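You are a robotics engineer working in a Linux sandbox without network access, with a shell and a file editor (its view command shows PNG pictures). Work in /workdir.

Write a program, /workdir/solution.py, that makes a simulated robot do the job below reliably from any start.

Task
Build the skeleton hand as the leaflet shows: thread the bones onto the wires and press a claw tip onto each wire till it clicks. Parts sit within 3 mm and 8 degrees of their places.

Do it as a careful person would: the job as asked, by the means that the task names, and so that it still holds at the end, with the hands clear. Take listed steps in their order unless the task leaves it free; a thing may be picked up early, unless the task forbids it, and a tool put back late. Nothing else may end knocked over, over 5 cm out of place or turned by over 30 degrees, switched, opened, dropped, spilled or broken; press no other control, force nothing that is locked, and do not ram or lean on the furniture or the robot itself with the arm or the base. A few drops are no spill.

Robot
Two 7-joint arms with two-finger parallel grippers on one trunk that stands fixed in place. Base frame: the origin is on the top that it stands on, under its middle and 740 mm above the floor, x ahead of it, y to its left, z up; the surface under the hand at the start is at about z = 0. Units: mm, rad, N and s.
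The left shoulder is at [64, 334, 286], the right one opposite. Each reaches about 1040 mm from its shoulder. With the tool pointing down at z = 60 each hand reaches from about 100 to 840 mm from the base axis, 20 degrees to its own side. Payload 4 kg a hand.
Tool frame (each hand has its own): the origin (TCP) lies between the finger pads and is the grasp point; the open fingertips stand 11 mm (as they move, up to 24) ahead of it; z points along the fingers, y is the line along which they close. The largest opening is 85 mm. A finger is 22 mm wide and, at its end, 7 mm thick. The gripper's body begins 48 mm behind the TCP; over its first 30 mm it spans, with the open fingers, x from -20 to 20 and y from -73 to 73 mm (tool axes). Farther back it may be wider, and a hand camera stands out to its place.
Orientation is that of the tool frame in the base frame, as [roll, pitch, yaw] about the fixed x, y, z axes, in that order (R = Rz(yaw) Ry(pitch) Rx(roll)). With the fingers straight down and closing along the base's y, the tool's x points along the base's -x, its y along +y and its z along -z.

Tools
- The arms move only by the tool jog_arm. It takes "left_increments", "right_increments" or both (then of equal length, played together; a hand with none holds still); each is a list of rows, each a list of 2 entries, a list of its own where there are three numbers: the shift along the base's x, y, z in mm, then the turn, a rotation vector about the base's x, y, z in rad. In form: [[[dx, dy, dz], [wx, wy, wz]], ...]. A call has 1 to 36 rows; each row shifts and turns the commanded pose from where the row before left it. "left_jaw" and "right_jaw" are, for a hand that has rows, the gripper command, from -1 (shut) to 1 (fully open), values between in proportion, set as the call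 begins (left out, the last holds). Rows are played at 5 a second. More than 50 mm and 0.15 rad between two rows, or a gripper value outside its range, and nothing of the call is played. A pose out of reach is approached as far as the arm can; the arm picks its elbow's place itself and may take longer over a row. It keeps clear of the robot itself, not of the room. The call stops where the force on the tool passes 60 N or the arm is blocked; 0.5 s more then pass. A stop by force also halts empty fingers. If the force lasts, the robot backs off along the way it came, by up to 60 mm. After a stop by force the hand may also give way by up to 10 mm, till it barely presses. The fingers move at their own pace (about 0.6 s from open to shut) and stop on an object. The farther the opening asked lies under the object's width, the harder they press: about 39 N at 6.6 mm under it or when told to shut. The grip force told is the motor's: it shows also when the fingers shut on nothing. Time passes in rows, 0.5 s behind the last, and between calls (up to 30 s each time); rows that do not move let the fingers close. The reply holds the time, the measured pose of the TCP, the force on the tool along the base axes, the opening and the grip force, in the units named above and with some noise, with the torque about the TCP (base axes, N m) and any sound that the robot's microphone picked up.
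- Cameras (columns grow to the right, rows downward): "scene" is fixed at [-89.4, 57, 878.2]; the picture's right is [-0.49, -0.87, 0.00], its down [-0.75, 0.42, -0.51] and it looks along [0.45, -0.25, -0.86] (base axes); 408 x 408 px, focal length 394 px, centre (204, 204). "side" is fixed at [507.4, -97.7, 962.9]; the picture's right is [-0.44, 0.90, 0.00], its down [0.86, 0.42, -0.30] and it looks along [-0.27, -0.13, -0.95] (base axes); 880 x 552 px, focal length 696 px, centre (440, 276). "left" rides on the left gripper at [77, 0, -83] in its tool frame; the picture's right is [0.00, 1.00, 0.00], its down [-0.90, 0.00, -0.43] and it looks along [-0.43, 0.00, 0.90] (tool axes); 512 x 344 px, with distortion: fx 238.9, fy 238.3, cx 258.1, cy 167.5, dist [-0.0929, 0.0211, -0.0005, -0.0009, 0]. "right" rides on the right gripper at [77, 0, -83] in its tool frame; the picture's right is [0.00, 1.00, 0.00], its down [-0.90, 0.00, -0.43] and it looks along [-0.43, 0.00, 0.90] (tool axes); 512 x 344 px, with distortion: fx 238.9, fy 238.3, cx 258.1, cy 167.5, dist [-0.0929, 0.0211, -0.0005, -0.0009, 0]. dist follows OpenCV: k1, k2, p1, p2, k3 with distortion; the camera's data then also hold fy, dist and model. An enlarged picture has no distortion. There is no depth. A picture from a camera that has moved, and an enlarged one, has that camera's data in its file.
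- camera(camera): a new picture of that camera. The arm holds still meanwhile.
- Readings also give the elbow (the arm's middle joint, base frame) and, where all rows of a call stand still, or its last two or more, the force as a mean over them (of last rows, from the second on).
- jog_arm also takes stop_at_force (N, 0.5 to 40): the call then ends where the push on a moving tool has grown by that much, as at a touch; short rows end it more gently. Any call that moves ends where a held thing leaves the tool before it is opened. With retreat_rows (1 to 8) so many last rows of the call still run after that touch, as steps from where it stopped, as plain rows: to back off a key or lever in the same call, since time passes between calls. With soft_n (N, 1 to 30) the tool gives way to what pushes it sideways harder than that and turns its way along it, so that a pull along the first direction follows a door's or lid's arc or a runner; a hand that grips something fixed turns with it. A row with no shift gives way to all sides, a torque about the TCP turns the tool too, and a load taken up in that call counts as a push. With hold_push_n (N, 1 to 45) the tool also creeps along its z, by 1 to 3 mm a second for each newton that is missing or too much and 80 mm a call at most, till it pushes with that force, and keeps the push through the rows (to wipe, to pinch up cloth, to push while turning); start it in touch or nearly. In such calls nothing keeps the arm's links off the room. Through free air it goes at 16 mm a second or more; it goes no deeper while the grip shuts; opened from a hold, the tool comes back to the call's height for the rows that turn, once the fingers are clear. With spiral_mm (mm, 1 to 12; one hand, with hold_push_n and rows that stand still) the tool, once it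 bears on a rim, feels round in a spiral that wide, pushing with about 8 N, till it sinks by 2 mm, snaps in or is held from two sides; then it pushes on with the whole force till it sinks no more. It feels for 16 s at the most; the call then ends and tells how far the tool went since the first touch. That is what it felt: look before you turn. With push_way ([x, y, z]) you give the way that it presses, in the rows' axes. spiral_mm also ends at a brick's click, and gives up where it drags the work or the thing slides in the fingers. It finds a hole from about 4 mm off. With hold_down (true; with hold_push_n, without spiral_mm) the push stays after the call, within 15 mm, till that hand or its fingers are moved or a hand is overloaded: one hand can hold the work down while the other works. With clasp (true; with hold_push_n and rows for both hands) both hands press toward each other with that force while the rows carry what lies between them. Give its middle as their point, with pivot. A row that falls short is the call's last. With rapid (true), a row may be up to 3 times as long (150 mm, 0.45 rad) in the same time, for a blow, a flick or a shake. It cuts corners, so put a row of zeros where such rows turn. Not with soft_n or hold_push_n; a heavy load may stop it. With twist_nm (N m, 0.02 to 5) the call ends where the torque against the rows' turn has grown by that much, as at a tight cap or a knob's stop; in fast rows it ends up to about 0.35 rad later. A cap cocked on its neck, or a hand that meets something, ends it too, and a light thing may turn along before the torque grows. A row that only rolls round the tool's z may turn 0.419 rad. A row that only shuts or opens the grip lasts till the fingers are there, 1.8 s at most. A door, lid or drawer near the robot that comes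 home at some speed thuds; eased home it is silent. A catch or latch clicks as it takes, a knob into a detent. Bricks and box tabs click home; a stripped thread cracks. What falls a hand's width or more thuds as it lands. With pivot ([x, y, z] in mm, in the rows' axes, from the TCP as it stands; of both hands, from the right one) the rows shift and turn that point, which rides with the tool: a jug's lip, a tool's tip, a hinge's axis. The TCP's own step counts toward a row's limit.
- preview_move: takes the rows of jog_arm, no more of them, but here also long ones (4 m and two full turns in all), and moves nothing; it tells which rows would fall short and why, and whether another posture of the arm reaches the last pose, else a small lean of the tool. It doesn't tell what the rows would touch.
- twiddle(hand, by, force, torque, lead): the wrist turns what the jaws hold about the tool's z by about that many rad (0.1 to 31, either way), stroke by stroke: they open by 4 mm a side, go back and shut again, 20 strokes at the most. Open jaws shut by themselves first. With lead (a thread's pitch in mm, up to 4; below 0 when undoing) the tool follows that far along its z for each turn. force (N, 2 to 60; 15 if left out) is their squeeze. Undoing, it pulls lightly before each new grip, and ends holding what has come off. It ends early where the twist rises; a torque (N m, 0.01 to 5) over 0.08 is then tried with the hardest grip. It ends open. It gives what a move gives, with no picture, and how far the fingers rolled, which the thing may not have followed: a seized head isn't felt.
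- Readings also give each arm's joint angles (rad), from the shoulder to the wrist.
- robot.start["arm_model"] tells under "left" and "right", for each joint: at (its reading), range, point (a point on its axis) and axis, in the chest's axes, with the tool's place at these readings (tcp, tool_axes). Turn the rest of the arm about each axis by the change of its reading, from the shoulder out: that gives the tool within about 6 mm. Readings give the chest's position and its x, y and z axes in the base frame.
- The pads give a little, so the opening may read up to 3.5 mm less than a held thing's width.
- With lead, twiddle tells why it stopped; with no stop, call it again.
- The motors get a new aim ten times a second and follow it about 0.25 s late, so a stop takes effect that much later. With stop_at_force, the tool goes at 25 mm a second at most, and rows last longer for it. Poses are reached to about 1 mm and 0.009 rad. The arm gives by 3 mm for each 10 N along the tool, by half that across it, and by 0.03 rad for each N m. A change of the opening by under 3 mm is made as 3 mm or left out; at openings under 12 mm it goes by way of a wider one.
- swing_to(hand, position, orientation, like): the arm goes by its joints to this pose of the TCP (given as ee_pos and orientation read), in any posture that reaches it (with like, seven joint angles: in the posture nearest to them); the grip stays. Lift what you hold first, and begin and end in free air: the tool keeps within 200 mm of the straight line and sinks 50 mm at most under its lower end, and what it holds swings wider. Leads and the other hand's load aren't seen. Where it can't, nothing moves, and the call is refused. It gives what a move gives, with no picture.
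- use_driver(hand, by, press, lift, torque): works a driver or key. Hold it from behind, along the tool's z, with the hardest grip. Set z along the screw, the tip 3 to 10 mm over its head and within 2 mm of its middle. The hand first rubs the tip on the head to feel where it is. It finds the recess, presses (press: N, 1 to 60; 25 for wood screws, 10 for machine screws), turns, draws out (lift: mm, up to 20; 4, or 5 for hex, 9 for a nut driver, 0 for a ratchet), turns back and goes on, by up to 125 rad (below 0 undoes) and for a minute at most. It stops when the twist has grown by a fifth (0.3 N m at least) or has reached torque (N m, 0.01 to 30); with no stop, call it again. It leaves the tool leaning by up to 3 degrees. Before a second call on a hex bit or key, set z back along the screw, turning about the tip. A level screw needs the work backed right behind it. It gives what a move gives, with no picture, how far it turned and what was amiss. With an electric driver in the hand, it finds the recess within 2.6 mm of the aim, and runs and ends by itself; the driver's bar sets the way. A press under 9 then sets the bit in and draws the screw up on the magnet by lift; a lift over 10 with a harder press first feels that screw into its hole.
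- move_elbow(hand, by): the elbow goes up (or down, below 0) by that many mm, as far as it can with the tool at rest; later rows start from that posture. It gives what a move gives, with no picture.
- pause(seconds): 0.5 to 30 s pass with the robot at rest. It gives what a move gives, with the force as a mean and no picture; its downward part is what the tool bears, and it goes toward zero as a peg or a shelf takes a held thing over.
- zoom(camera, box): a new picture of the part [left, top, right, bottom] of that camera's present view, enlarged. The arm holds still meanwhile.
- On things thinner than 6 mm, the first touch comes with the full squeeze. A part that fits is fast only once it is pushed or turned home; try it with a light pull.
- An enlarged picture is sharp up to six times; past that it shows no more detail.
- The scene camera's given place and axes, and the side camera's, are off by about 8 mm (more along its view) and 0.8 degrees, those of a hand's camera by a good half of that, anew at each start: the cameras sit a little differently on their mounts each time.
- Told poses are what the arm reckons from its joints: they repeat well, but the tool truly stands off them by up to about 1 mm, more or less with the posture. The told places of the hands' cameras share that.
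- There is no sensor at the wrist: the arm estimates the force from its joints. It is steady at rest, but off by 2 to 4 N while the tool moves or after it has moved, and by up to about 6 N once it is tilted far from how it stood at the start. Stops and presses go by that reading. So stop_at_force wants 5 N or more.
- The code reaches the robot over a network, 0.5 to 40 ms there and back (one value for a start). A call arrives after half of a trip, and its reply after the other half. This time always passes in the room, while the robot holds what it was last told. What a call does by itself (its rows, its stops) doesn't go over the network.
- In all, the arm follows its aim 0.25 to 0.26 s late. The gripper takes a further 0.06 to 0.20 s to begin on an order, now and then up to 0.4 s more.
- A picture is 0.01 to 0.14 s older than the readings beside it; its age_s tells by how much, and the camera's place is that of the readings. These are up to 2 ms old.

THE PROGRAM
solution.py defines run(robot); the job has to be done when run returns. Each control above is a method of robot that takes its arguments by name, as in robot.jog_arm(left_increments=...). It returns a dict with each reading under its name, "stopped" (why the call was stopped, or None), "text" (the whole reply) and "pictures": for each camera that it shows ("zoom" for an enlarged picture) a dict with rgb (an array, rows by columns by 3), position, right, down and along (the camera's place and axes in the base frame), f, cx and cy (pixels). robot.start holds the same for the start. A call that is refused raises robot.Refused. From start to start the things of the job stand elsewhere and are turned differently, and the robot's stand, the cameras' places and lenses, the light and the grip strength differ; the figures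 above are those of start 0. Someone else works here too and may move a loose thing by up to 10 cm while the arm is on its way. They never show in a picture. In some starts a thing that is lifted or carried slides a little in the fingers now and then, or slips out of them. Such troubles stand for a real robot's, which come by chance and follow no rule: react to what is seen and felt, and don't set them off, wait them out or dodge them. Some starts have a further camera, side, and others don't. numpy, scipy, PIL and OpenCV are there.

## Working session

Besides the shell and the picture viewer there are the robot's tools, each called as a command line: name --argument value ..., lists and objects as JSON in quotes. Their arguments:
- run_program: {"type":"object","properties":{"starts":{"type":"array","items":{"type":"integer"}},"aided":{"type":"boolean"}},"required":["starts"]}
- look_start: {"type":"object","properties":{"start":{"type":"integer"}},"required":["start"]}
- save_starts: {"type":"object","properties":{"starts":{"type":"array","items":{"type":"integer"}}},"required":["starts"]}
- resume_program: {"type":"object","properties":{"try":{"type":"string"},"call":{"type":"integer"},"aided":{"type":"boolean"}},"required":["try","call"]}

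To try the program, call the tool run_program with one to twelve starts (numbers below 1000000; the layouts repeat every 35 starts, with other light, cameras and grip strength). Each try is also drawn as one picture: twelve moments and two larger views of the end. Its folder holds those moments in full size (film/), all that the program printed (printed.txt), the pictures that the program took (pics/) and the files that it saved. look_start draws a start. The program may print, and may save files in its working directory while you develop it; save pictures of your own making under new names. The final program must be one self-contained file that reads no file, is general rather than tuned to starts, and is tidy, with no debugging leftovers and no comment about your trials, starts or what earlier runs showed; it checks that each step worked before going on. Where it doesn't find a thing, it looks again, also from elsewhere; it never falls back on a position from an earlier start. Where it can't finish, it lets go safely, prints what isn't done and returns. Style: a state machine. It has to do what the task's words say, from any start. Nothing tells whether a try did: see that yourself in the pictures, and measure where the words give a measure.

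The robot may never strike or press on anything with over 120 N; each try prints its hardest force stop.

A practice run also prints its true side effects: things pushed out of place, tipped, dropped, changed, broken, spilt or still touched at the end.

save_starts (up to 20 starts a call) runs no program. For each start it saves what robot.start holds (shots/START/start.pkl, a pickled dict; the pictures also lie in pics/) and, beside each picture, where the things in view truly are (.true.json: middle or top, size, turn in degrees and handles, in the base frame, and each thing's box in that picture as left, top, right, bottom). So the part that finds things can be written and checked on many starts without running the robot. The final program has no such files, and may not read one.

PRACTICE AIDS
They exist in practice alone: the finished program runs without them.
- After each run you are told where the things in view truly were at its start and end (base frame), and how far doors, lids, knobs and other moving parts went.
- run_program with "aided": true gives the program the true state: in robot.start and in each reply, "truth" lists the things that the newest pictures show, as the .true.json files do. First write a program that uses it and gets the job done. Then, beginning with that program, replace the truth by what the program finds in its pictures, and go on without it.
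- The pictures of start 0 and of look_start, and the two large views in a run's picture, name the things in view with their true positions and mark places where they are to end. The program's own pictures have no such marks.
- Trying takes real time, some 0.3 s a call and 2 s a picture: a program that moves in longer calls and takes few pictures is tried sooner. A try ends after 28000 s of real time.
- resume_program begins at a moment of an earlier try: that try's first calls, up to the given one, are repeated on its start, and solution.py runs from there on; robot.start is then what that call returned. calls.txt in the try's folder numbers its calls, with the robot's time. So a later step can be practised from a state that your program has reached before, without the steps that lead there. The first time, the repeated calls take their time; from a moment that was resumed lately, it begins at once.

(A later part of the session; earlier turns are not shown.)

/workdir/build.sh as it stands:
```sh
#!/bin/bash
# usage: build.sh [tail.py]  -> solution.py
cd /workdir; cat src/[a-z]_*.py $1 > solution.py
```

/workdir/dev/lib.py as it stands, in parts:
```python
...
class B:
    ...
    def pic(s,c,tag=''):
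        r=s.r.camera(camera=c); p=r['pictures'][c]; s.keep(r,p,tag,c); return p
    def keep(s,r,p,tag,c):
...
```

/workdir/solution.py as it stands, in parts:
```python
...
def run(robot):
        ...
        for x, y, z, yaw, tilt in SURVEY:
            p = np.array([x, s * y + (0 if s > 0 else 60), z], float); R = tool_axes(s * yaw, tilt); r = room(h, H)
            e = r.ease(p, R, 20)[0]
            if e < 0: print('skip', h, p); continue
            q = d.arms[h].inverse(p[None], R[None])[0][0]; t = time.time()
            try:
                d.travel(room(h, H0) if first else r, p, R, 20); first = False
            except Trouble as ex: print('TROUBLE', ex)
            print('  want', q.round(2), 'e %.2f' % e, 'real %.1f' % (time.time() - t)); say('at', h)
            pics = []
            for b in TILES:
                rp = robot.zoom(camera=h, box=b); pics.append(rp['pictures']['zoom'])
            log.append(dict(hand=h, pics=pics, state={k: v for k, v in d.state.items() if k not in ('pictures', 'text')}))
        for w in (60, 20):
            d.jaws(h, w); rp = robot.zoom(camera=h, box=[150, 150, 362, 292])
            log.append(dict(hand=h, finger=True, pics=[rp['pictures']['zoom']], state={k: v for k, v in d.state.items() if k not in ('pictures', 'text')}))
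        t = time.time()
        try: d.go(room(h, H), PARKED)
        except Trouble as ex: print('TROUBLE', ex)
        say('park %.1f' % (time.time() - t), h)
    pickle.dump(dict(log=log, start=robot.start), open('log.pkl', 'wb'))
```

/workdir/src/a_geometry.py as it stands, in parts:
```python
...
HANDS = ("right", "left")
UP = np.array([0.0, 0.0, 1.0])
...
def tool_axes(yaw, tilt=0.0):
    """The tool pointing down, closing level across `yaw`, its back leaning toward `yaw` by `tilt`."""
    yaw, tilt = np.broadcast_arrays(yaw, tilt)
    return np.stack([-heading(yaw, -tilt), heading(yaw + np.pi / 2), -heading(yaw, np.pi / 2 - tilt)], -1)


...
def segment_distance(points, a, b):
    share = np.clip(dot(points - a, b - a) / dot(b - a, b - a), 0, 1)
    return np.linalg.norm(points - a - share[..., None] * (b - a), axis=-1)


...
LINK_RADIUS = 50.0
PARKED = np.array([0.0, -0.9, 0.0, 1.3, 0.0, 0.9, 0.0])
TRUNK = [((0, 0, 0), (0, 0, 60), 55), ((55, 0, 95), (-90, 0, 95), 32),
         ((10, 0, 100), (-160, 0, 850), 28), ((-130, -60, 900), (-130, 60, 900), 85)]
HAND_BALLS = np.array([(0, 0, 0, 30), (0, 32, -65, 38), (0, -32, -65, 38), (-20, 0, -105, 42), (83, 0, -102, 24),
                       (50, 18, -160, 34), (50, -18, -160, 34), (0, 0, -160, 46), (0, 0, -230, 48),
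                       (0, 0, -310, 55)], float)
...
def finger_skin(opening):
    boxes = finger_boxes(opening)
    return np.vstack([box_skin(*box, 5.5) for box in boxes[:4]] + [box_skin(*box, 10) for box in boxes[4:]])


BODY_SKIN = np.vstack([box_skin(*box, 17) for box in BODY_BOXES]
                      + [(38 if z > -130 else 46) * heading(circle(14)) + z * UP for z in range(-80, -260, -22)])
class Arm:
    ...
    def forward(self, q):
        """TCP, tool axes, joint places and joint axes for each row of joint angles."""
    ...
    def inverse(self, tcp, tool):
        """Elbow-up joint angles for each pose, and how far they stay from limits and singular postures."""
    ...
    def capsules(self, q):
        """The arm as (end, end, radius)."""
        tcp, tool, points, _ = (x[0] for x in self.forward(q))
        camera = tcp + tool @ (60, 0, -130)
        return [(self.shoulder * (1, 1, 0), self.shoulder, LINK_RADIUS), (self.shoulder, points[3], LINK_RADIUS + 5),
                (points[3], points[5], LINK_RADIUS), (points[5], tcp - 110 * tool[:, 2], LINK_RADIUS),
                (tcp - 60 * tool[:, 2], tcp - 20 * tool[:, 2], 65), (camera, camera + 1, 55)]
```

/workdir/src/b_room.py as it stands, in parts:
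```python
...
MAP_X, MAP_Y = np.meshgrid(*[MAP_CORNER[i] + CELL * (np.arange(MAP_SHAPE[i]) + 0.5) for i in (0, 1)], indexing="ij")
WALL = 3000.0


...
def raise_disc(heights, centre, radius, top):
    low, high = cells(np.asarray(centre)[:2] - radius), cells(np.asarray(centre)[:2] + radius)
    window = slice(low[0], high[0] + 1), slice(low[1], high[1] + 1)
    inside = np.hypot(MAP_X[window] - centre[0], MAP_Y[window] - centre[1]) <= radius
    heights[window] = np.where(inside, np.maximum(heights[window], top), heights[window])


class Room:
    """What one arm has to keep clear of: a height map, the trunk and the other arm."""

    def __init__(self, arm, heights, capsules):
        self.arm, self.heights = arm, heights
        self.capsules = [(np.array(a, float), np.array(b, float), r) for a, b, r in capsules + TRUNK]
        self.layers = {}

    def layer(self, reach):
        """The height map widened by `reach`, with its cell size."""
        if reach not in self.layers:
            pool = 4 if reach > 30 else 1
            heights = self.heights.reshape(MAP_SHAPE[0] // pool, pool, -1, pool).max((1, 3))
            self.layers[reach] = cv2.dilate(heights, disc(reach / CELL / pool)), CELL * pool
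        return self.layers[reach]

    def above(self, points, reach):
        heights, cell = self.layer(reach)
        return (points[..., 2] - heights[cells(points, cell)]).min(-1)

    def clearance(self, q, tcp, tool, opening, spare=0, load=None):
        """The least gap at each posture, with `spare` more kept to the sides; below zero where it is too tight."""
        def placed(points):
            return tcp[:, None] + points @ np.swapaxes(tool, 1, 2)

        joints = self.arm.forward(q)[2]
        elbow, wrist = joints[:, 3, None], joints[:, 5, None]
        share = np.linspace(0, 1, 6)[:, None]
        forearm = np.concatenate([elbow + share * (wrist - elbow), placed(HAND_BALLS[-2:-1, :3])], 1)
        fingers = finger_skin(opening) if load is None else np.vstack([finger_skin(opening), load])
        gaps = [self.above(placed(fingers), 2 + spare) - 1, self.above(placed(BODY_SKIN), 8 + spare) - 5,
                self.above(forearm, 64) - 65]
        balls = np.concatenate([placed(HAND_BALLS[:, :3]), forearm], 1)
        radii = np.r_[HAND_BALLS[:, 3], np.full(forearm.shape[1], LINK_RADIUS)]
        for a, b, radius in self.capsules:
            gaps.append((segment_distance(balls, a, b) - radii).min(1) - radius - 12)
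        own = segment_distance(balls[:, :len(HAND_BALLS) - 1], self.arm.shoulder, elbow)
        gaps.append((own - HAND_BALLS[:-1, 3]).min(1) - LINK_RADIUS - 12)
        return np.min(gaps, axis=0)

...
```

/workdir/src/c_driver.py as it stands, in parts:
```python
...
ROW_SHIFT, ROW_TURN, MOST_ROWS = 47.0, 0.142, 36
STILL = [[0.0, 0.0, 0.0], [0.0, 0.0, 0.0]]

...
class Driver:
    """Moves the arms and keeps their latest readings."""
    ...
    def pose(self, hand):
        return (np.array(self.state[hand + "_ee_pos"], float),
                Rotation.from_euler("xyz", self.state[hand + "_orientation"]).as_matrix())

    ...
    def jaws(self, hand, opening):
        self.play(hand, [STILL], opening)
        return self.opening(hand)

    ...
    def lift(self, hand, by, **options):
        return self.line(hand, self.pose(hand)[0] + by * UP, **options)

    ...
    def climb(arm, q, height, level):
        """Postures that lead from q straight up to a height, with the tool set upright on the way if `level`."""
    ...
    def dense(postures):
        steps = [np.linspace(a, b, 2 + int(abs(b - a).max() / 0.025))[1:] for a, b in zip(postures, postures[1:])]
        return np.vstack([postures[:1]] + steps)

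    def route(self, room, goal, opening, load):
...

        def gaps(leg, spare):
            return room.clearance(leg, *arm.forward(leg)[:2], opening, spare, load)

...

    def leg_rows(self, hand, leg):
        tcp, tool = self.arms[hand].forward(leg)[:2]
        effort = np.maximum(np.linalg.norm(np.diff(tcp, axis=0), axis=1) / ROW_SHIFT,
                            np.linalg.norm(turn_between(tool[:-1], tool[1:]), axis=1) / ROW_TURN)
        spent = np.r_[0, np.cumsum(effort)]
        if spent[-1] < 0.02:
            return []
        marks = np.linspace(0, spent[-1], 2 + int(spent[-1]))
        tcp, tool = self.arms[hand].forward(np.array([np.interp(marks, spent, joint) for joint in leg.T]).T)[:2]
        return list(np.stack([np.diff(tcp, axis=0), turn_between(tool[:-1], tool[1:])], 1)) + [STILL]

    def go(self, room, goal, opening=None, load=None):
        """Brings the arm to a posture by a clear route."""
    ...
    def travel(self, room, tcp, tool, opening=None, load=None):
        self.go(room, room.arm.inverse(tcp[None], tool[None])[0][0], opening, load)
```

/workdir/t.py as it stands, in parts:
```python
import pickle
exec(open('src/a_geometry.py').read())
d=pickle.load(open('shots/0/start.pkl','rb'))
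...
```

run_program --starts '[8,0,27]'

```text
start 8: the program ran to its end; ended at 53 s after 77 calls; force stops 0; side effects: none; picture: runs/014_start8/film.png
truly, at the start (base frame, mm): bony palm middle [227.0, -178.0, 87.0], turned 35.0 degrees; long finger bone middle [446.0, -15.0, 21.0], turned -154.0 degrees; long finger bone middle [459.0, -399.0, 10.0], turned 59.0 degrees; long finger bone middle [153.0, 14.0, 10.0], turned -66.0 degrees; long finger bone middle [260.0, -368.0, 33.0], turned -99.0 degrees; long finger bone middle [385.0, -347.0, 21.0], turned 170.0 degrees; short finger bone middle [461.0, 140.0, 14.0], turned 116.0 degrees; short finger bone middle [414.0, -438.0, 14.0], turned -140.0 degrees; short finger bone middle [150.0, 108.0, 10.0], turned 98.0 degrees; short finger bone middle [474.0, -226.0, 14.0], turned -123.0 degrees; claw tip middle [470.0, -184.0, 7.0], turned -3.0 degrees; claw tip middle [419.0, -71.0, 7.0], turned -122.0 degrees; claw tip middle [467.0, -58.0, 7.0], turned 118.0 degrees; claw tip middle [394.0, -248.0, 7.0], turned -145.0 degrees; claw tip middle [317.0, -36.0, 7.0], turned 156.0 degrees; pin cap middle [419.0, 162.0, 7.0], turned -90.0 degrees
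truly, at the end (base frame, mm): bony palm middle [227.0, -178.0, 87.0], turned 35.0 degrees; long finger bone middle [446.0, -15.0, 21.0], turned -154.0 degrees; long finger bone middle [459.0, -399.0, 10.0], turned 59.0 degrees; long finger bone middle [153.0, 14.0, 10.0], turned -66.0 degrees; long finger bone middle [260.0, -368.0, 33.0], turned -99.0 degrees; long finger bone middle [385.0, -347.0, 21.0], turned 170.0 degrees; short finger bone middle [461.0, 140.0, 14.0], turned 116.0 degrees; short finger bone middle [414.0, -438.0, 14.0], turned -140.0 degrees; short finger bone middle [150.0, 108.0, 10.0], turned 98.0 degrees; short finger bone middle [474.0, -226.0, 14.0], turned -123.0 degrees; claw tip middle [470.0, -184.0, 7.0], turned -3.0 degrees; claw tip middle [419.0, -71.0, 7.0], turned -122.0 degrees; claw tip middle [467.0, -58.0, 7.0], turned 118.0 degrees; claw tip middle [394.0, -248.0, 7.0], turned -145.0 degrees; claw tip middle [317.0, -36.0, 7.0], turned 156.0 degrees; drying board middle [321.0, -380.0, 10.0], turned -119.0 degrees
 -0.46  1.28  0.16  1.53  2.48] []
park left 7.8 [150.6, 328.6, 918.9] [-0.2  -0.9   0.13  1.31 -0.38  0.94  0.26] []
skip right [ 290. -250.  350.]
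  want [ 1.11  0.3  -0.    1.42  0.36  1.78 -2.34] e 0.17 real 4.9
at right 14.7 [299.6, -79.1, 370.1] [ 1.47  0.32  0.51  1.43  0.25  1.74 -2.2 ] []
  want [ 0.71  0.16 -0.    1.54 -0.03  1.47 -0.75] e 0.48 real 1.9
at right 17.4 [330.6, -79.8, 350.1] [ 1.    0.16  0.35  1.55 -0.09  1.48 -0.68] []
skip right [ 270. -220.  360.]
  want [ 0.26 -0.08 -0.    1.8  -0.08  1.36  0.9 ] e 0.59 real 1.8
at right 19.8 [340.1, -230.9, 349.8] [ 0.84 -0.11  0.52  1.82 -0.02  1.35  0.83] []
TROUBLE there is no clear way for the arm
  want [ 0.59  0.13 -0.    1.59 -0.3   1.36  1.4 ] e 0.59 real 0.2
at right 19.8 [340.1, -230.9, 349.8] [ 0.84 -0.11  0.52  1.82 -0.02  1.35  0.83] []
TROUBLE there is no clear way for the arm
  want [ 0.58  0.03 -0.    1.6  -0.    1.52  2.26] e 0.43 real 0.2
at right 19.8 [340.1, -230.9, 349.8] [ 0.84 -0.11  0.52  1.82 -0.02  1.35  0.83] []
TROUBLE there is no clear way for the arm
  want [ 0.01  0.22 -0.    1.5  -0.35  1.7   2.24] e 0.25 real 0.2
at right 19.8 [340.1, -230.9, 349.8] [ 0.84 -0.11  0.52  1.82 -0.02  1.35  0.83] []
TROUBLE there is no clear way for the arm
park 0.2 right 22.9 [339.6, -231.1, 349.8] [ 0.84 -0.11  0.52  1.82 -0.02  1.36  0.82] []
  want [ 0.35 -0.22 -0.    1.93  0.2   1.42 -1.52] e 0.49 real 7.0
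at left 32.0 [289.6, 309.7, 350.5] [ 0.35 -0.22 -0.    1.93  0.2   1.42 -1.52] []
  want [ 1.04  0.17 -0.    1.58  0.38  1.72 -2.29] e 0.23 real 1.1
at left 33.5 [299.7, 139.6, 369.4] [ 0.71  0.2  -0.41  1.57  0.43  1.75 -2.37] []
  want [ 0.58  0.08 -0.    1.64 -0.03  1.46 -0.62] e 0.49 real 1.7
at left 36.1 [330.6, 141.0, 350.3] [ 0.23  0.09 -0.38  1.63  0.    1.47 -0.65] []
skip left [270. 280. 360.]
  want [ 0.04 -0.1  -0.    1.82 -0.09  1.38  1.12] e 0.57 real 1.7
at left 38.6 [339.5, 290.5, 349.9] [-0.06 -0.1  -0.08  1.82 -0.1   1.38  1.13] []
  want [ 0.44  0.06 -0.    1.67 -0.3   1.4   1.55] e 0.55 real 1.6
at left 41.2 [331.2, 100.4, 359.8] [ 0.18  0.08 -0.29  1.66 -0.28  1.39  1.52] []
  want [ 0.41 -0.04 -0.    1.67  0.    1.52  2.43] e 0.32 real 2.2
at left 44.0 [330.6, 208.9, 380.7] [ 0.13 -0.04 -0.26  1.66 -0.02  1.52  2.45] []
  want [-0.14  0.23  0.    1.49 -0.31  1.75  2.38] e 0.20 real 1.4
at left 45.9 [379.4, 279.8, 370.0] [-0.09  0.23  0.07  1.49 -0.32  1.75  2.39] []
park 3.1 left 53.0 [150.4, 328.3, 920.2] [-0.32 -0.88  0.22  1.31 -0.6   1.    0.4 ] []

start 0: the program ran to its end; ended at 58 s after 78 calls; force stops 0; side effects: none; picture: runs/014_start0/film.png
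truly, at the start (base frame, mm): bony palm middle [297.0, -195.0, 87.0], turned -90.0 degrees; long finger bone middle [217.0, -144.0, 21.0], turned -39.0 degrees; long finger bone middle [207.0, -332.0, 21.0], turned 56.0 degrees; long finger bone middle [415.0, -210.0, 21.0], turned 117.0 degrees; long finger bone middle [340.0, -323.0, 21.0], turned 40.0 degrees; long finger bone middle [380.0, -258.0, 21.0], turned 156.0 degrees; short finger bone middle [210.0, -34.0, 14.0], turned -168.0 degrees; short finger bone middle [199.0, -236.0, 14.0], turned -9.0 degrees; short finger bone middle [454.0, -101.0, 14.0], turned -85.0 degrees; short finger bone middle [222.0, -405.0, 14.0], turned 158.0 degrees; claw tip middle [417.0, -81.0, 7.0], turned 30.0 degrees; claw tip middle [434.0, -169.0, 7.0], turned -82.0 degrees; claw tip middle [299.0, -65.0, 7.0], turned -112.0 degrees; claw tip middle [497.0, -487.0, 7.0], turned -11.0 degrees; claw tip middle [170.0, -394.0, 7.0], turned -159.0 degrees; drying board middle [347.0, -395.0, 10.0], turned -90.0 degrees
truly, at the end (base frame, mm): bony palm middle [297.0, -195.0, 87.0], turned -90.0 degrees; long finger bone middle [217.0, -144.0, 21.0], turned -39.0 degrees; long finger bone middle [207.0, -332.0, 21.0], turned 56.0 degrees; long finger bone middle [415.0, -210.0, 21.0], turned 117.0 degrees; long finger bone middle [340.0, -323.0, 21.0], turned 40.0 degrees; long finger bone middle [380.0, -258.0, 21.0], turned 156.0 degrees; short finger bone middle [210.0, -34.0, 14.0], turned -168.0 degrees; short finger bone middle [199.0, -236.0, 14.0], turned -9.0 degrees; short finger bone middle [454.0, -101.0, 14.0], turned -85.0 degrees; short finger bone middle [222.0, -405.0, 14.0], turned 158.0 degrees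; claw tip middle [417.0, -81.0, 7.0], turned 30.0 degrees; claw tip middle [434.0, -169.0, 7.0], turned -82.0 degrees; claw tip middle [299.0, -65.0, 7.0], turned -112.0 degrees; claw tip middle [497.0, -487.0, 7.0], turned -11.0 degrees; claw tip middle [170.0, -394.0, 7.0], turned -159.0 degrees; leaflet middle [581.0, -200.0, 133.0], turned -90.0 degrees
left 1.9 [459.6, -12.4, 360.5] [ 0.76  0.53  0.11  0.98 -0.06  1.64  2.47] []
park left 7.3 [151.6, 329.7, 918.0] [ 0.04 -0.9  -0.02  1.31  0.05  0.89 -0.04] []
skip right [ 290. -250.  350.]
TROUBLE there is no clear way for the arm
  want [ 1.11  0.3  -0.    1.42  0.36  1.78 -2.34] e 0.17 real 0.2
at right 7.3 [453.4, -600.0, 359.8] [-0.36  0.4   0.4   1.2  -0.15  1.57 -2.41] []
TROUBLE there is no clear way for the arm
  want [ 0.71  0.16 -0.    1.54 -0.03  1.47 -0.75] e 0.48 real 0.2
at right 7.3 [453.4, -600.0, 359.8] [-0.36  0.4   0.4   1.2  -0.15  1.57 -2.41] []
skip right [ 270. -220.  360.]
  want [ 0.26 -0.08 -0.    1.8  -0.08  1.36  0.9 ] e 0.59 real 4.4
at right 14.9 [339.7, -229.5, 350.2] [-0.06 -0.08 -0.29  1.79 -0.1   1.36  0.93] []
  want [ 0.59  0.13 -0.    1.59 -0.3   1.36  1.4 ] e 0.59 real 1.4
at right 17.0 [329.8, -39.3, 360.3] [ 0.13  0.17 -0.56  1.57 -0.21  1.34  1.31] []
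  want [ 0.58  0.03 -0.    1.6   0.    1.52  2.26] e 0.43 real 1.4
at right 19.1 [331.4, -151.3, 380.0] [ 0.02  0.05 -0.58  1.58  0.03  1.52  2.24] []
  want [ 0.01  0.22 -0.    1.5  -0.35  1.7   2.24] e 0.25 real 1.4
at right 21.1 [379.9, -219.9, 370.6] [-0.26  0.25 -0.35  1.48 -0.29  1.68  2.15] []
TROUBLE there is no clear way for the arm
park 0.3 right 23.5 [379.8, -219.5, 370.3] [-0.26  0.25 -0.35  1.49 -0.29  1.68  2.15] []
  want [ 0.35 -0.22 -0.    1.93  0.2   1.42 -1.52] e 0.49 real 3.0
at left 27.6 [289.3, 311.0, 350.5] [-0.47 -0.27 -0.57  1.92  0.04  1.39 -1.23] []
  want [ 1.04  0.17 -0.    1.58  0.38  1.72 -2.29] e 0.23 real 1.9
at left 30.6 [300.0, 140.5, 370.4] [ 0.3   0.3  -0.98  1.56  0.53  1.83 -2.52] []
  want [ 0.58  0.08 -0.    1.64 -0.03  1.46 -0.62] e 0.49 real 6.7
at left 40.2 [329.8, 139.2, 349.7] [ 0.52  0.08 -0.07  1.64 -0.02  1.46 -0.62] []
skip left [270. 280. 360.]
  want [ 0.04 -0.1  -0.    1.82 -0.09  1.38  1.12] e 0.57 real 1.5
at left 42.8 [339.9, 290.0, 350.6] [ 0.26 -0.11  0.2   1.83 -0.07  1.38  1.09] []
  want [ 0.44  0.06 -0.    1.67 -0.3   1.4   1.55] e 0.55 real 1.5
at left 45.5 [329.7, 100.5, 360.8] [ 0.45  0.06  0.01  1.67 -0.3   1.4   1.55] []
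  want [ 0.41 -0.04 -0.    1.67 -0.    1.52  2.43] e 0.32 real 2.4
at left 48.4 [330.1, 209.2, 380.2] [ 0.42 -0.04  0.01  1.66 -0.    1.52  2.43] []
  want [-0.14  0.23  0.    1.49 -0.31  1.75  2.38] e 0.20 real 1.3
at left 50.3 [380.2, 280.2, 370.3] [ 0.15  0.23  0.38  1.5  -0.37  1.78  2.47] []
park 3.5 left 57.6 [150.1, 329.1, 920.7] [-0.24 -0.89  0.17  1.29 -0.45  0.97  0.3 ] []

start 27: the program ran to its end; ended at 61 s after 80 calls; force stops 0; side effects: none; picture: runs/014_start27/film.png
truly, at the start (base frame, mm): bony palm middle [277.0, 200.0, 87.0], turned 5.0 degrees; long finger bone middle [453.0, 190.0, 21.0], turned -138.0 degrees; long finger bone middle [432.0, 59.0, 21.0], turned -128.0 degrees; long finger bone middle [342.0, 364.0, 33.0], turned 94.0 degrees; long finger bone middle [405.0, -42.0, 33.0], turned -20.0 degrees; long finger bone middle [373.0, -131.0, 21.0], turned 170.0 degrees; short finger bone middle [448.0, 101.0, 14.0], turned 158.0 degrees; short finger bone middle [240.0, 5.0, 14.0], turned 20.0 degrees; short finger bone middle [227.0, 81.0, 14.0], turned 82.0 degrees; short finger bone middle [482.0, 59.0, 14.0], turned 101.0 degrees; claw tip middle [468.0, 345.0, 19.0], turned -36.0 degrees; claw tip middle [453.0, 249.0, 7.0], turned -17.0 degrees; claw tip middle [252.0, 377.0, 7.0], turned -164.0 degrees; claw tip middle [333.0, -118.0, 7.0], turned -69.0 degrees; claw tip middle [243.0, 36.0, 7.0], turned -112.0 degrees; pin cap middle [419.0, 462.0, 7.0], turned -90.0 degrees
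truly, at the end (base frame, mm): bony palm middle [277.0, 200.0, 87.0], turned 5.0 degrees; long finger bone middle [453.0, 190.0, 21.0], turned -138.0 degrees; long finger bone middle [432.0, 59.0, 21.0], turned -128.0 degrees; long finger bone middle [342.0, 364.0, 33.0], turned 94.0 degrees; long finger bone middle [405.0, -42.0, 33.0], turned -20.0 degrees; long finger bone middle [373.0, -131.0, 21.0], turned 170.0 degrees; short finger bone middle [448.0, 101.0, 14.0], turned 158.0 degrees; short finger bone middle [240.0, 5.0, 14.0], turned 20.0 degrees; short finger bone middle [227.0, 81.0, 14.0], turned 82.0 degrees; short finger bone middle [482.0, 59.0, 14.0], turned 101.0 degrees; claw tip middle [468.0, 345.0, 19.0], turned -36.0 degrees; claw tip middle [453.0, 249.0, 7.0], turned -17.0 degrees; claw tip middle [252.0, 377.0, 7.0], turned -164.0 degrees; claw tip middle [333.0, -118.0, 7.0], turned -69.0 degrees; claw tip middle [243.0, 36.0, 7.0], turned -112.0 degrees; drying board middle [389.0, -29.0, 10.0], turned -91.0 degrees
  0.72  1.52 -0.12  1.48 -2.63] []
park left 12.2 [150.9, 328.8, 919.9] [ 0.   -0.9   0.    1.3   0.    0.91  0.  ] []
skip right [ 290. -250.  350.]
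  want [ 1.11  0.3  -0.    1.42  0.36  1.78 -2.34] e 0.17 real 4.8
at right 19.2 [300.3, -80.3, 369.5] [ 1.73  0.38  0.92  1.44  0.14  1.7  -2.05] []
  want [ 0.71  0.16 -0.    1.54 -0.03  1.47 -0.75] e 0.48 real 1.8
at right 22.0 [330.0, -80.4, 349.9] [ 1.24  0.17  0.64  1.57 -0.13  1.48 -0.64] []
skip right [ 270. -220.  360.]
  want [ 0.26 -0.08 -0.    1.8  -0.08  1.36  0.9 ] e 0.59 real 1.7
at right 24.5 [341.1, -230.4, 350.6] [ 1.07 -0.13  0.71  1.82  0.02  1.35  0.78] []
TROUBLE there is no clear way for the arm
  want [ 0.59  0.13 -0.    1.59 -0.3   1.36  1.4 ] e 0.59 real 0.1
at right 24.5 [341.1, -230.4, 350.6] [ 1.07 -0.13  0.71  1.82  0.02  1.35  0.78] []
TROUBLE there is no clear way for the arm
  want [ 0.58  0.03 -0.    1.6   0.    1.52  2.26] e 0.43 real 0.2
at right 24.5 [341.1, -230.4, 350.6] [ 1.07 -0.13  0.71  1.82  0.02  1.35  0.78] []
TROUBLE there is no clear way for the arm
  want [ 0.01  0.22 -0.    1.5  -0.35  1.7   2.24] e 0.25 real 0.2
at right 24.5 [341.1, -230.4, 350.6] [ 1.07 -0.13  0.71  1.82  0.02  1.35  0.78] []
TROUBLE there is no clear way for the arm
park 0.3 right 28.0 [341.0, -230.0, 349.8] [ 1.07 -0.13  0.71  1.82  0.02  1.35  0.77] []
  want [ 0.35 -0.22 -0.    1.93  0.2   1.42 -1.52] e 0.49 real 3.0
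at left 32.1 [289.1, 310.0, 349.6] [-0.52 -0.28 -0.62  1.92  0.04  1.39 -1.23] []
  want [ 1.04  0.18 -0.    1.58  0.38  1.72 -2.29] e 0.23 real 1.6
at left 34.6 [299.2, 139.4, 369.3] [ 0.27  0.32 -1.04  1.56  0.55  1.84 -2.56] []
  want [ 0.58  0.08 -0.    1.64 -0.03  1.46 -0.62] e 0.49 real 6.2
at left 43.8 [329.1, 139.8, 350.3] [ 0.47  0.08 -0.12  1.64 -0.02  1.47 -0.63] []
skip left [270. 280. 360.]
  want [ 0.04 -0.1  -0.    1.82 -0.09  1.38  1.12] e 0.57 real 1.4
at left 46.4 [340.3, 290.2, 349.7] [ 0.31 -0.11  0.25  1.83 -0.07  1.38  1.09] []
  want [ 0.44  0.06 -0.    1.67 -0.3   1.4   1.55] e 0.55 real 1.3
at left 48.5 [330.4, 98.3, 360.3] [ 0.5   0.06  0.06  1.67 -0.31  1.4   1.55] []
  want [ 0.41 -0.04 -0.    1.67  0.    1.52  2.43] e 0.32 real 1.3
at left 50.6 [330.2, 211.5, 380.6] [ 0.47 -0.05  0.06  1.67 -0.    1.52  2.44] []
  want [-0.14  0.23  0.    1.49 -0.31  1.75  2.38] e 0.20 real 1.3
at left 52.7 [380.6, 279.6, 370.5] [ 0.12  0.23  0.33  1.49 -0.35  1.78  2.44] []
park 3.6 left 60.8 [151.7, 328.0, 920.3] [-0.23 -0.89  0.15  1.31 -0.43  0.95  0.3 ] []
```

```bash
cd /workdir; python3 - <<'E'
import re
s=open('src/a_geometry.py').read()
s=re.sub(r'PARKED = .*','PARKED = np.array([0.0, -0.15, 0.0, 0.6, 0.0, 0.8, 0.0])',s)
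open('src/a_geometry.py','w').write(s)
s=open('src/b_room.py').read()
s=s.replace("WALL = 3000.0\n","")
a=s.index("class Room:"); b=s.index("    def layer")
s=s[:a]+'''class Room:
    """What one arm has to keep clear of: a height map, the walls ahead and to the right, and the rest of the robot."""

    def __init__(self, arm, heights, walls, capsules):
        self.arm, self.heights, self.walls = arm, heights, walls
        self.capsules = [(np.array(a, float), np.array(b, float), r) for a, b, r in capsules + TRUNK]
        self.layers = {}

'''+s[b:]
a=s.index("    def clearance")
s=s[:a]+'''    def gaps(self, q, opening, spare=0, load=None):
        """At each posture: the hand's gap over the map (`spare` more kept all round) and the least other gap."""
        tcp, tool, joints, _ = self.arm.forward(q)

        def placed(points):
            return tcp[:, None] + points @ np.swapaxes(tool, 1, 2)

        fingers = finger_skin(opening) if load is None else np.vstack([finger_skin(opening), load])
        hand = np.minimum(self.above(placed(fingers), 2 + spare) - 1, self.above(placed(BODY_SKIN), 8 + spare) - 5)
        elbow, wrist = joints[:, 3, None], joints[:, 5, None]
        forearm = elbow + np.linspace(0, 1, 6)[:, None] * (wrist - elbow)
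        balls = np.concatenate([placed(HAND_BALLS[:, :3]), forearm], 1)
        radii = np.r_[HAND_BALLS[:, 3], np.full(6, LINK_RADIUS)]
        own = segment_distance(balls[:, :len(HAND_BALLS) - 1], self.arm.shoulder, elbow) - HAND_BALLS[:-1, 3]
        others = [self.above(balls[:, -8:], 64) - 65, own.min(1) - LINK_RADIUS - 12,
                  (self.walls[0] - balls[..., 0] - radii).min(1) - 15, (balls[..., 1] - self.walls[1] - radii).min(1) - 15]
        others += [(segment_distance(balls, a, b) - radii).min(1) - radius - 12 for a, b, radius in self.capsules]
        return hand - 0.6 * spare, np.min(others, axis=0)

    def ease(self, tcp, tool, opening, rise=0.0, spare=0):
        """How well each pose can be taken, coming straight down from `rise` above it; below zero if it can't."""
        tcp, tool = np.reshape(tcp, (-1, 3)), np.reshape(tool, (-1, 3, 3))
        tcp, tool = tcp + 0 * tool[:, 0], tool + 0 * tcp[:, None]
        (low, slack), (high, high_slack) = self.arm.inverse(tcp, tool), self.arm.inverse(tcp + rise * UP, tool)
        slack = np.min([slack, high_slack, 1.5 - abs(high - low).max(1)], axis=0)
        for q in (low, high) if rise else (low,):
            open_ = np.flatnonzero(slack > 0)
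            for chunk in (open_[i:i + 400] for i in range(0, len(open_), 400)):
                slack[chunk[np.minimum(*self.gaps(q[chunk], opening, spare)) < 0]] = -1
        return slack
'''
open('src/b_room.py','w').write(s)
s=open('src/c_driver.py').read()
a=s.index("        def gaps(leg, spare):"); b=s.index("    def leg_rows")
s=s[:a]+'''        def is_clear(leg, spare):
            hand, others = room.gaps(leg, opening, spare, load)
            return hand.min() >= (0 if spare else min(hand[0] - 1, 0)) and others.min() >= least

        def way_up(q, height):
            for level in (0, 1):
                postures = self.climb(arm, q, height, level)
                if postures and is_clear(self.dense(postures), 0) and is_clear(postures[-1], TRAVEL_SPARE):
                    return self.dense(postures)
            return None

        least = min(0, room.gaps(np.array([start, goal]), opening)[1].min()) - 8
        ends = []
        for height in (0, 170, 230, 280, 340, 400):
            up, down = way_up(start, height), way_up(goal, height)
            if up is not None and down is not None:
                ends.append((up, down))
                over = self.dense([up[-1], down[-1]])
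                if is_clear(over, TRAVEL_SPARE):
                    return up, over, down[::-1]
        for up, down in ends:
            for inward in (0.4, 0.8, 0.0):
                home = np.array([inward * np.sign(-arm.shoulder[1]), 0.15, 0, 1.5, 0, 1.4, 0]) * arm.signs
                home[6] = (up[-1, 6] + down[-1, 6]) / 2
                over = self.dense([up[-1], home, down[-1]])
                if is_clear(over, TRAVEL_SPARE):
                    return up, over, down[::-1]
        return None

'''+s[b:]
s=s.replace("STILL = [","TRAVEL_SPARE = 24\nSTILL = [")
open('src/c_driver.py','w').write(s)
E
cat > dev/t_survey.py <<'E'


import pickle, time
TILES = ([0, 0, 256, 172], [256, 0, 512, 172], [0, 172, 256, 344], [256, 172, 512, 344])
SURVEY = [(350, -260, 350, 1.9, 0.2), (300, -80, 370, 1.9, 0.5), (330, -80, 350, 3.1, -0.05), (400, -220, 360, 3.1, 0.45),
          (360, -240, 350, -2.0, 0.1), (330, -40, 360, -1.2, 0.3), (340, -150, 380, -0.3, 0.0), (380, -230, 370, -0.9, 0.45)]
def run(robot):
    F = open('log.txt', 'w'); P = lambda *a: print(*a, file=F, flush=True)
    d = Driver(robot); log = []
    H = np.where(MAP_X > 370, 275, 200).astype(np.float32)
    for a in d.arms.values(): raise_disc(H, a.shoulder, 48, 345)
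    def room(h):
        o = HANDS[1 - HANDS.index(h)]; return Room(d.arms[h], H, (590, -415), d.arms[o].capsules(d.joints(o)))
    def say(t, h): P(t, h, d.state['time'], d.state[h + '_ee_pos'], np.round(d.joints(h), 2), d.state[h + '_elbow'], [l for l in d.state['text'].split('\n') if not l.startswith(('left', 'right', 'time', 'chest', 'truth'))])
    for h in HANDS: d.lift(h, max(0, 360 - d.pose(h)[0][2])); say('up', h)
    try: d.go(room('left'), PARKED, 20); say('park', 'left')
    except Trouble as ex: print('TROUBLE', ex)
    for h in HANDS:
        s = 1 if h == 'right' else -1
        for x, y, z, yaw, tilt in SURVEY:
            p = np.array([x, s * y + (0 if s > 0 else 60), z], float); R = tool_axes(s * yaw, tilt); r = room(h)
            e = r.ease(p, R, 20)[0]
            if e < 0: print('skip', h, p); continue
            q = d.arms[h].inverse(p[None], R[None])[0][0]; t = time.time()
            try: d.travel(r, p, R, 20)
            except Trouble as ex: print('TROUBLE', h, p, ex); continue
            P('  want', q.round(2), 'e %.2f' % e, 'real %.1f' % (time.time() - t)); say('at', h)
            pics = []
            for b in TILES:
                rp = robot.zoom(camera=h, box=b); pics.append(rp['pictures']['zoom'])
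            log.append(dict(hand=h, pics=pics, state={k: v for k, v in d.state.items() if k not in ('pictures', 'text')}))
        for w in (60, 20):
            d.jaws(h, w); rp = robot.zoom(camera=h, box=[150, 150, 362, 292])
            log.append(dict(hand=h, finger=True, pics=[rp['pictures']['zoom']], state={k: v for k, v in d.state.items() if k not in ('pictures', 'text')}))
        t = time.time()
        try: d.go(room(h), PARKED)
        except Trouble as ex: print('TROUBLE', ex)
        say('park %.1f' % (time.time() - t), h)
    pickle.dump(dict(log=log, start=robot.start), open('log.pkl', 'wb'))
E
./build.sh dev/t_survey.py; df -h /workdir | tail -1
```

```text
/dev/vda        252G  1.9G   80G   3% /
```

run_program --starts '[0,1,2,8,27,12]'

```text
start 0: the program ran to its end; ended at 43 s after 70 calls; force stops 0; side effects: none; picture: runs/015_start0/film.png
truly, at the start (base frame, mm): bony palm middle [297.0, -195.0, 87.0], turned -90.0 degrees; long finger bone middle [217.0, -144.0, 21.0], turned -39.0 degrees; long finger bone middle [207.0, -332.0, 21.0], turned 56.0 degrees; long finger bone middle [415.0, -210.0, 21.0], turned 117.0 degrees; long finger bone middle [340.0, -323.0, 21.0], turned 40.0 degrees; long finger bone middle [380.0, -258.0, 21.0], turned 156.0 degrees; short finger bone middle [210.0, -34.0, 14.0], turned -168.0 degrees; short finger bone middle [199.0, -236.0, 14.0], turned -9.0 degrees; short finger bone middle [454.0, -101.0, 14.0], turned -85.0 degrees; short finger bone middle [222.0, -405.0, 14.0], turned 158.0 degrees; claw tip middle [417.0, -81.0, 7.0], turned 30.0 degrees; claw tip middle [434.0, -169.0, 7.0], turned -82.0 degrees; claw tip middle [299.0, -65.0, 7.0], turned -112.0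 degrees; claw tip middle [497.0, -487.0, 7.0], turned -11.0 degrees; claw tip middle [170.0, -394.0, 7.0], turned -159.0 degrees; drying board middle [347.0, -395.0, 10.0], turned -90.0 degrees
truly, at the end (base frame, mm): bony palm middle [297.0, -195.0, 87.0], turned -90.0 degrees; long finger bone middle [217.0, -144.0, 21.0], turned -39.0 degrees; long finger bone middle [207.0, -332.0, 21.0], turned 56.0 degrees; long finger bone middle [415.0, -210.0, 21.0], turned 117.0 degrees; long finger bone middle [340.0, -323.0, 21.0], turned 40.0 degrees; long finger bone middle [380.0, -258.0, 21.0], turned 156.0 degrees; short finger bone middle [210.0, -34.0, 14.0], turned -168.0 degrees; short finger bone middle [199.0, -236.0, 14.0], turned -9.0 degrees; short finger bone middle [454.0, -101.0, 14.0], turned -85.0 degrees; short finger bone middle [222.0, -405.0, 14.0], turned 158.0 degrees; claw tip middle [417.0, -81.0, 7.0], turned 30.0 degrees; claw tip middle [434.0, -169.0, 7.0], turned -82.0 degrees; claw tip middle [299.0, -65.0, 7.0], turned -112.0 degrees; claw tip middle [497.0, -487.0, 7.0], turned -11.0 degrees; claw tip middle [170.0, -394.0, 7.0], turned -159.0 degrees; leaflet middle [581.0, -200.0, 133.0], turned -90.0 degrees
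TROUBLE there is no clear way for the arm
skip right [300. -80. 370.]
skip right [330. -80. 350.]
skip right [ 400. -220.  360.]
skip right [330. -40. 360.]
TROUBLE there is no clear way for the arm
TROUBLE there is no clear way for the arm

start 1: the program ran to its end; ended at 43 s after 75 calls; force stops 0; side effects: none; picture: runs/015_start1/film.png
truly, at the start (base frame, mm): bony palm middle [297.0, -195.0, 87.0], turned -90.0 degrees; long finger bone middle [133.0, 47.0, 10.0], turned 16.0 degrees; long finger bone middle [228.0, -318.0, 21.0], turned 24.0 degrees; long finger bone middle [220.0, -11.0, 10.0], turned 118.0 degrees; long finger bone middle [441.0, -270.0, 21.0], turned 6.0 degrees; long finger bone middle [401.0, -328.0, 21.0], turned 178.0 degrees; short finger bone middle [202.0, -173.0, 14.0], turned -100.0 degrees; short finger bone middle [215.0, -478.0, 14.0], turned 34.0 degrees; short finger bone middle [179.0, -76.0, 14.0], turned 14.0 degrees; short finger bone middle [385.0, -284.0, 14.0], turned 55.0 degrees; claw tip middle [183.0, -280.0, 7.0], turned 70.0 degrees; claw tip middle [289.0, -493.0, 7.0], turned -54.0 degrees; claw tip middle [406.0, -14.0, 19.0], turned 79.0 degrees; claw tip middle [190.0, -237.0, 7.0], turned 179.0 degrees; claw tip middle [269.0, -342.0, 12.0], turned 143.0 degrees; leaflet middle [579.0, -308.0, 133.0], turned -89.0 degrees
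truly, at the end (base frame, mm): bony palm middle [297.0, -195.0, 87.0], turned -90.0 degrees; long finger bone middle [133.0, 47.0, 10.0], turned 16.0 degrees; long finger bone middle [228.0, -318.0, 21.0], turned 24.0 degrees; long finger bone middle [220.0, -11.0, 10.0], turned 118.0 degrees; long finger bone middle [441.0, -270.0, 21.0], turned 6.0 degrees; long finger bone middle [401.0, -328.0, 21.0], turned 178.0 degrees; short finger bone middle [202.0, -173.0, 14.0], turned -100.0 degrees; short finger bone middle [215.0, -478.0, 14.0], turned 34.0 degrees; short finger bone middle [179.0, -76.0, 14.0], turned 14.0 degrees; short finger bone middle [385.0, -284.0, 14.0], turned 55.0 degrees; claw tip middle [183.0, -280.0, 7.0], turned 70.0 degrees; claw tip middle [289.0, -493.0, 7.0], turned -54.0 degrees; claw tip middle [406.0, -14.0, 19.0], turned 79.0 degrees; claw tip middle [190.0, -237.0, 7.0], turned 179.0 degrees; claw tip middle [269.0, -342.0, 12.0], turned 143.0 degrees; leaflet middle [579.0, -308.0, 133.0], turned -89.0 degrees
TROUBLE there is no clear way for the arm
skip right [330. -80. 350.]
skip right [ 400. -220.  360.]
skip right [330. -40. 360.]
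TROUBLE there is no clear way for the arm
TROUBLE there is no clear way for the arm

start 2: the program ran to its end; ended at 54 s after 86 calls; force stops 0; side effects: none; picture: runs/015_start2/film.png
truly, at the start (base frame, mm): bony palm middle [186.0, -237.0, 87.0], turned -93.0 degrees; long finger bone middle [327.0, -87.0, 21.0], turned -160.0 degrees; long finger bone middle [444.0, -323.0, 21.0], turned 142.0 degrees; long finger bone middle [239.0, -34.0, 33.0], turned 166.0 degrees; long finger bone middle [274.0, -480.0, 21.0], turned -154.0 degrees; long finger bone middle [421.0, -197.0, 21.0], turned -128.0 degrees; short finger bone middle [150.0, 56.0, 14.0], turned 11.0 degrees; short finger bone middle [380.0, -499.0, 14.0], turned -145.0 degrees; short finger bone middle [427.0, -71.0, 14.0], turned 17.0 degrees; short finger bone middle [455.0, -478.0, 14.0], turned 158.0 degrees; claw tip middle [390.0, -104.0, 7.0], turned -2.0 degrees; claw tip middle [368.0, -242.0, 7.0], turned -87.0 degrees; claw tip middle [367.0, -332.0, 7.0], turned -68.0 degrees; claw tip middle [219.0, -423.0, 7.0], turned -43.0 degrees; claw tip middle [243.0, -343.0, 7.0], turned 140.0 degrees; leaflet middle [581.0, -200.0, 133.0], turned -90.0 degrees
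truly, at the end (base frame, mm): bony palm middle [186.0, -237.0, 87.0], turned -93.0 degrees; long finger bone middle [327.0, -87.0, 21.0], turned -160.0 degrees; long finger bone middle [444.0, -323.0, 21.0], turned 142.0 degrees; long finger bone middle [239.0, -34.0, 33.0], turned 166.0 degrees; long finger bone middle [274.0, -480.0, 21.0], turned -154.0 degrees; long finger bone middle [421.0, -197.0, 21.0], turned -128.0 degrees; short finger bone middle [150.0, 56.0, 14.0], turned 11.0 degrees; short finger bone middle [380.0, -499.0, 14.0], turned -145.0 degrees; short finger bone middle [427.0, -71.0, 14.0], turned 17.0 degrees; short finger bone middle [455.0, -478.0, 14.0], turned 158.0 degrees; claw tip middle [390.0, -104.0, 7.0], turned -2.0 degrees; claw tip middle [368.0, -242.0, 7.0], turned -87.0 degrees; claw tip middle [367.0, -332.0, 7.0], turned -68.0 degrees; claw tip middle [219.0, -423.0, 7.0], turned -43.0 degrees; claw tip middle [243.0, -343.0, 7.0], turned 140.0 degrees; leaflet middle [581.0, -200.0, 133.0], turned -90.0 degrees
skip right [ 400. -220.  360.]
TROUBLE there is no clear way for the arm
TROUBLE there is no clear way for the arm

start 8: the program ran to its end; ended at 49 s after 85 calls; force stops 0; side effects: none; picture: runs/015_start8/film.png
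truly, at the start (base frame, mm): bony palm middle [227.0, -178.0, 87.0], turned 35.0 degrees; long finger bone middle [446.0, -15.0, 21.0], turned -154.0 degrees; long finger bone middle [459.0, -399.0, 10.0], turned 59.0 degrees; long finger bone middle [153.0, 14.0, 10.0], turned -66.0 degrees; long finger bone middle [260.0, -368.0, 33.0], turned -99.0 degrees; long finger bone middle [385.0, -347.0, 21.0], turned 170.0 degrees; short finger bone middle [461.0, 140.0, 14.0], turned 116.0 degrees; short finger bone middle [414.0, -438.0, 14.0], turned -140.0 degrees; short finger bone middle [150.0, 108.0, 10.0], turned 98.0 degrees; short finger bone middle [474.0, -226.0, 14.0], turned -123.0 degrees; claw tip middle [470.0, -184.0, 7.0], turned -3.0 degrees; claw tip middle [419.0, -71.0, 7.0], turned -122.0 degrees; claw tip middle [467.0, -58.0, 7.0], turned 118.0 degrees; claw tip middle [394.0, -248.0, 7.0], turned -145.0 degrees; claw tip middle [317.0, -36.0, 7.0], turned 156.0 degrees; pin cap middle [419.0, 162.0, 7.0], turned -90.0 degrees
truly, at the end (base frame, mm): bony palm middle [227.0, -178.0, 87.0], turned 35.0 degrees; long finger bone middle [446.0, -15.0, 21.0], turned -154.0 degrees; long finger bone middle [459.0, -399.0, 10.0], turned 59.0 degrees; long finger bone middle [153.0, 14.0, 10.0], turned -66.0 degrees; long finger bone middle [260.0, -368.0, 33.0], turned -99.0 degrees; long finger bone middle [385.0, -347.0, 21.0], turned 170.0 degrees; short finger bone middle [461.0, 140.0, 14.0], turned 116.0 degrees; short finger bone middle [414.0, -438.0, 14.0], turned -140.0 degrees; short finger bone middle [150.0, 108.0, 10.0], turned 98.0 degrees; short finger bone middle [474.0, -226.0, 14.0], turned -123.0 degrees; claw tip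 middle [470.0, -184.0, 7.0], turned -3.0 degrees; claw tip middle [419.0, -71.0, 7.0], turned -122.0 degrees; claw tip middle [467.0, -58.0, 7.0], turned 118.0 degrees; claw tip middle [394.0, -248.0, 7.0], turned -145.0 degrees; claw tip middle [317.0, -36.0, 7.0], turned 156.0 degrees; orange crank wheel middle [417.0, 275.0, 14.0], turned -20.0 degrees
TROUBLE there is no clear way for the arm
skip right [ 400. -220.  360.]
TROUBLE there is no clear way for the arm
TROUBLE there is no clear way for the arm

start 27: the program ran to its end; ended at 51 s after 85 calls; force stops 0; side effects: none; picture: runs/015_start27/film.png
truly, at the start (base frame, mm): bony palm middle [277.0, 200.0, 87.0], turned 5.0 degrees; long finger bone middle [453.0, 190.0, 21.0], turned -138.0 degrees; long finger bone middle [432.0, 59.0, 21.0], turned -128.0 degrees; long finger bone middle [342.0, 364.0, 33.0], turned 94.0 degrees; long finger bone middle [405.0, -42.0, 33.0], turned -20.0 degrees; long finger bone middle [373.0, -131.0, 21.0], turned 170.0 degrees; short finger bone middle [448.0, 101.0, 14.0], turned 158.0 degrees; short finger bone middle [240.0, 5.0, 14.0], turned 20.0 degrees; short finger bone middle [227.0, 81.0, 14.0], turned 82.0 degrees; short finger bone middle [482.0, 59.0, 14.0], turned 101.0 degrees; claw tip middle [468.0, 345.0, 19.0], turned -36.0 degrees; claw tip middle [453.0, 249.0, 7.0], turned -17.0 degrees; claw tip middle [252.0, 377.0, 7.0], turned -164.0 degrees; claw tip middle [333.0, -118.0, 7.0], turned -69.0 degrees; claw tip middle [243.0, 36.0, 7.0], turned -112.0 degrees; pin cap middle [419.0, 462.0, 7.0], turned -90.0 degrees
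truly, at the end (base frame, mm): bony palm middle [277.0, 200.0, 87.0], turned 5.0 degrees; long finger bone middle [453.0, 190.0, 21.0], turned -138.0 degrees; long finger bone middle [432.0, 59.0, 21.0], turned -128.0 degrees; long finger bone middle [342.0, 364.0, 33.0], turned 94.0 degrees; long finger bone middle [405.0, -42.0, 33.0], turned -20.0 degrees; long finger bone middle [373.0, -131.0, 21.0], turned 170.0 degrees; short finger bone middle [448.0, 101.0, 14.0], turned 158.0 degrees; short finger bone middle [240.0, 5.0, 14.0], turned 20.0 degrees; short finger bone middle [227.0, 81.0, 14.0], turned 82.0 degrees; short finger bone middle [482.0, 59.0, 14.0], turned 101.0 degrees; claw tip middle [468.0, 345.0, 19.0], turned -36.0 degrees; claw tip middle [453.0, 249.0, 7.0], turned -17.0 degrees; claw tip middle [252.0, 377.0, 7.0], turned -164.0 degrees; claw tip middle [333.0, -118.0, 7.0], turned -69.0 degrees; claw tip middle [243.0, 36.0, 7.0], turned -112.0 degrees; drying board middle [400.0, 345.0, 10.0], turned -92.0 degrees
TROUBLE there is no clear way for the arm
skip right [ 400. -220.  360.]
TROUBLE there is no clear way for the arm
TROUBLE there is no clear way for the arm

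start 12: the program ran to its end; ended at 44 s after 85 calls; force stops 0; side effects: none; picture: runs/015_start12/film.png
truly, at the start (base frame, mm): bony palm middle [392.0, -76.0, 87.0], turned -176.0 degrees; long finger bone middle [410.0, -221.0, 21.0], turned 19.0 degrees; long finger bone middle [227.0, -216.0, 21.0], turned 34.0 degrees; long finger bone middle [250.0, 8.0, 21.0], turned -44.0 degrees; long finger bone middle [480.0, -181.0, 21.0], turned -52.0 degrees; long finger bone middle [518.0, -404.0, 21.0], turned 100.0 degrees; short finger bone middle [476.0, 173.0, 14.0], turned 176.0 degrees; short finger bone middle [263.0, -166.0, 14.0], turned 0.0 degrees; short finger bone middle [525.0, 119.0, 14.0], turned -83.0 degrees; short finger bone middle [423.0, -458.0, 14.0], turned 60.0 degrees; claw tip middle [473.0, 127.0, 7.0], turned -92.0 degrees; claw tip middle [480.0, -235.0, 7.0], turned 105.0 degrees; claw tip middle [224.0, -74.0, 7.0], turned -166.0 degrees; claw tip middle [302.0, -234.0, 7.0], turned -8.0 degrees; claw tip middle [526.0, -456.0, 7.0], turned -44.0 degrees; pin cap middle [419.0, 162.0, 7.0], turned -90.0 degrees
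truly, at the end (base frame, mm): bony palm middle [392.0, -76.0, 87.0], turned -176.0 degrees; long finger bone middle [410.0, -221.0, 21.0], turned 19.0 degrees; long finger bone middle [227.0, -216.0, 21.0], turned 34.0 degrees; long finger bone middle [250.0, 8.0, 21.0], turned -44.0 degrees; long finger bone middle [480.0, -181.0, 21.0], turned -52.0 degrees; long finger bone middle [518.0, -404.0, 21.0], turned 100.0 degrees; short finger bone middle [476.0, 173.0, 14.0], turned 176.0 degrees; short finger bone middle [263.0, -166.0, 14.0], turned 0.0 degrees; short finger bone middle [525.0, 119.0, 14.0], turned -83.0 degrees; short finger bone middle [423.0, -458.0, 14.0], turned 60.0 degrees; claw tip middle [473.0, 127.0, 7.0], turned -92.0 degrees; claw tip middle [480.0, -235.0, 7.0], turned 105.0 degrees; claw tip middle [224.0, -74.0, 7.0], turned -166.0 degrees; claw tip middle [302.0, -234.0, 7.0], turned -8.0 degrees; claw tip middle [526.0, -456.0, 7.0], turned -44.0 degrees; orange crank wheel middle [417.0, 275.0, 14.0], turned -20.0 degrees
TROUBLE there is no clear way for the arm
skip right [ 400. -220.  360.]
TROUBLE there is no clear way for the arm
TROUBLE there is no clear way for the arm
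```

```bash
cd /workdir; grep -h -E "park|leant" runs/015_start*/log.txt | cut -c1-170; du -sh runs/015_start0
```

```text
park 0.2 right 17.3 [380.5, -230.0, 371.2] [ 0.04  0.22  0.08  1.5  -0.36  1.72  2.27] [152.0, -331.2, 696.0] []
park 0.3 left 43.1 [379.6, 289.7, 370.2] [ 0.62  0.34  1.1   1.51 -0.48  1.88  2.71] [183.2, 254.1, 681.0] []
park 0.3 right 18.9 [380.5, -231.0, 370.0] [ 0.34  0.23  0.46  1.51 -0.41  1.74  2.36] [154.0, -303.1, 695.2] []
park 0.2 left 42.8 [380.5, 289.2, 369.4] [ 0.11  0.24  0.36  1.49 -0.36  1.79  2.48] [163.0, 324.1, 694.1] []
park 0.2 right 20.3 [380.6, -229.5, 369.7] [ 0.38  0.23  0.51  1.51 -0.42  1.75  2.36] [155.1, -299.0, 694.1] []
park 0.2 left 43.6 [379.6, 289.9, 370.4] [-0.03  0.23  0.18  1.49 -0.33  1.77  2.44] [157.1, 338.1, 695.0] []
park left 8.3 [427.3, 327.3, 1082.0] [ 0.53 -0.16  0.2   0.6   0.41  0.83 -0.14] [4.8, 368.0, 700.9] []
park 0.2 right 29.8 [381.4, -230.0, 370.8] [ 0.31  0.23  0.43  1.51 -0.42  1.75  2.36] [155.1, -304.9, 695.1] []
park 0.2 left 53.9 [380.5, 290.5, 369.4] [ 0.16  0.24  0.43  1.5  -0.36  1.79  2.51] [163.0, 319.0, 693.9] []
park 0.2 right 26.2 [380.5, -230.0, 369.8] [ 0.3   0.22  0.41  1.51 -0.41  1.74  2.35] [152.9, -306.8, 696.0] []
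park 0.2 left 51.0 [379.9, 289.4, 370.3] [ 0.33  0.26  0.65  1.5  -0.4   1.81  2.56] [166.0, 300.9, 691.9] []
park 0.2 right 25.6 [380.5, -230.4, 369.5] [ 0.18  0.22  0.25  1.51 -0.39  1.72  2.31] [152.9, -319.1, 695.9] []
park 0.2 left 49.0 [380.7, 289.3, 370.1] [ 0.1   0.24  0.34  1.49 -0.35  1.78  2.48] [161.2, 326.0, 694.0] []
46M	runs/015_start0
```

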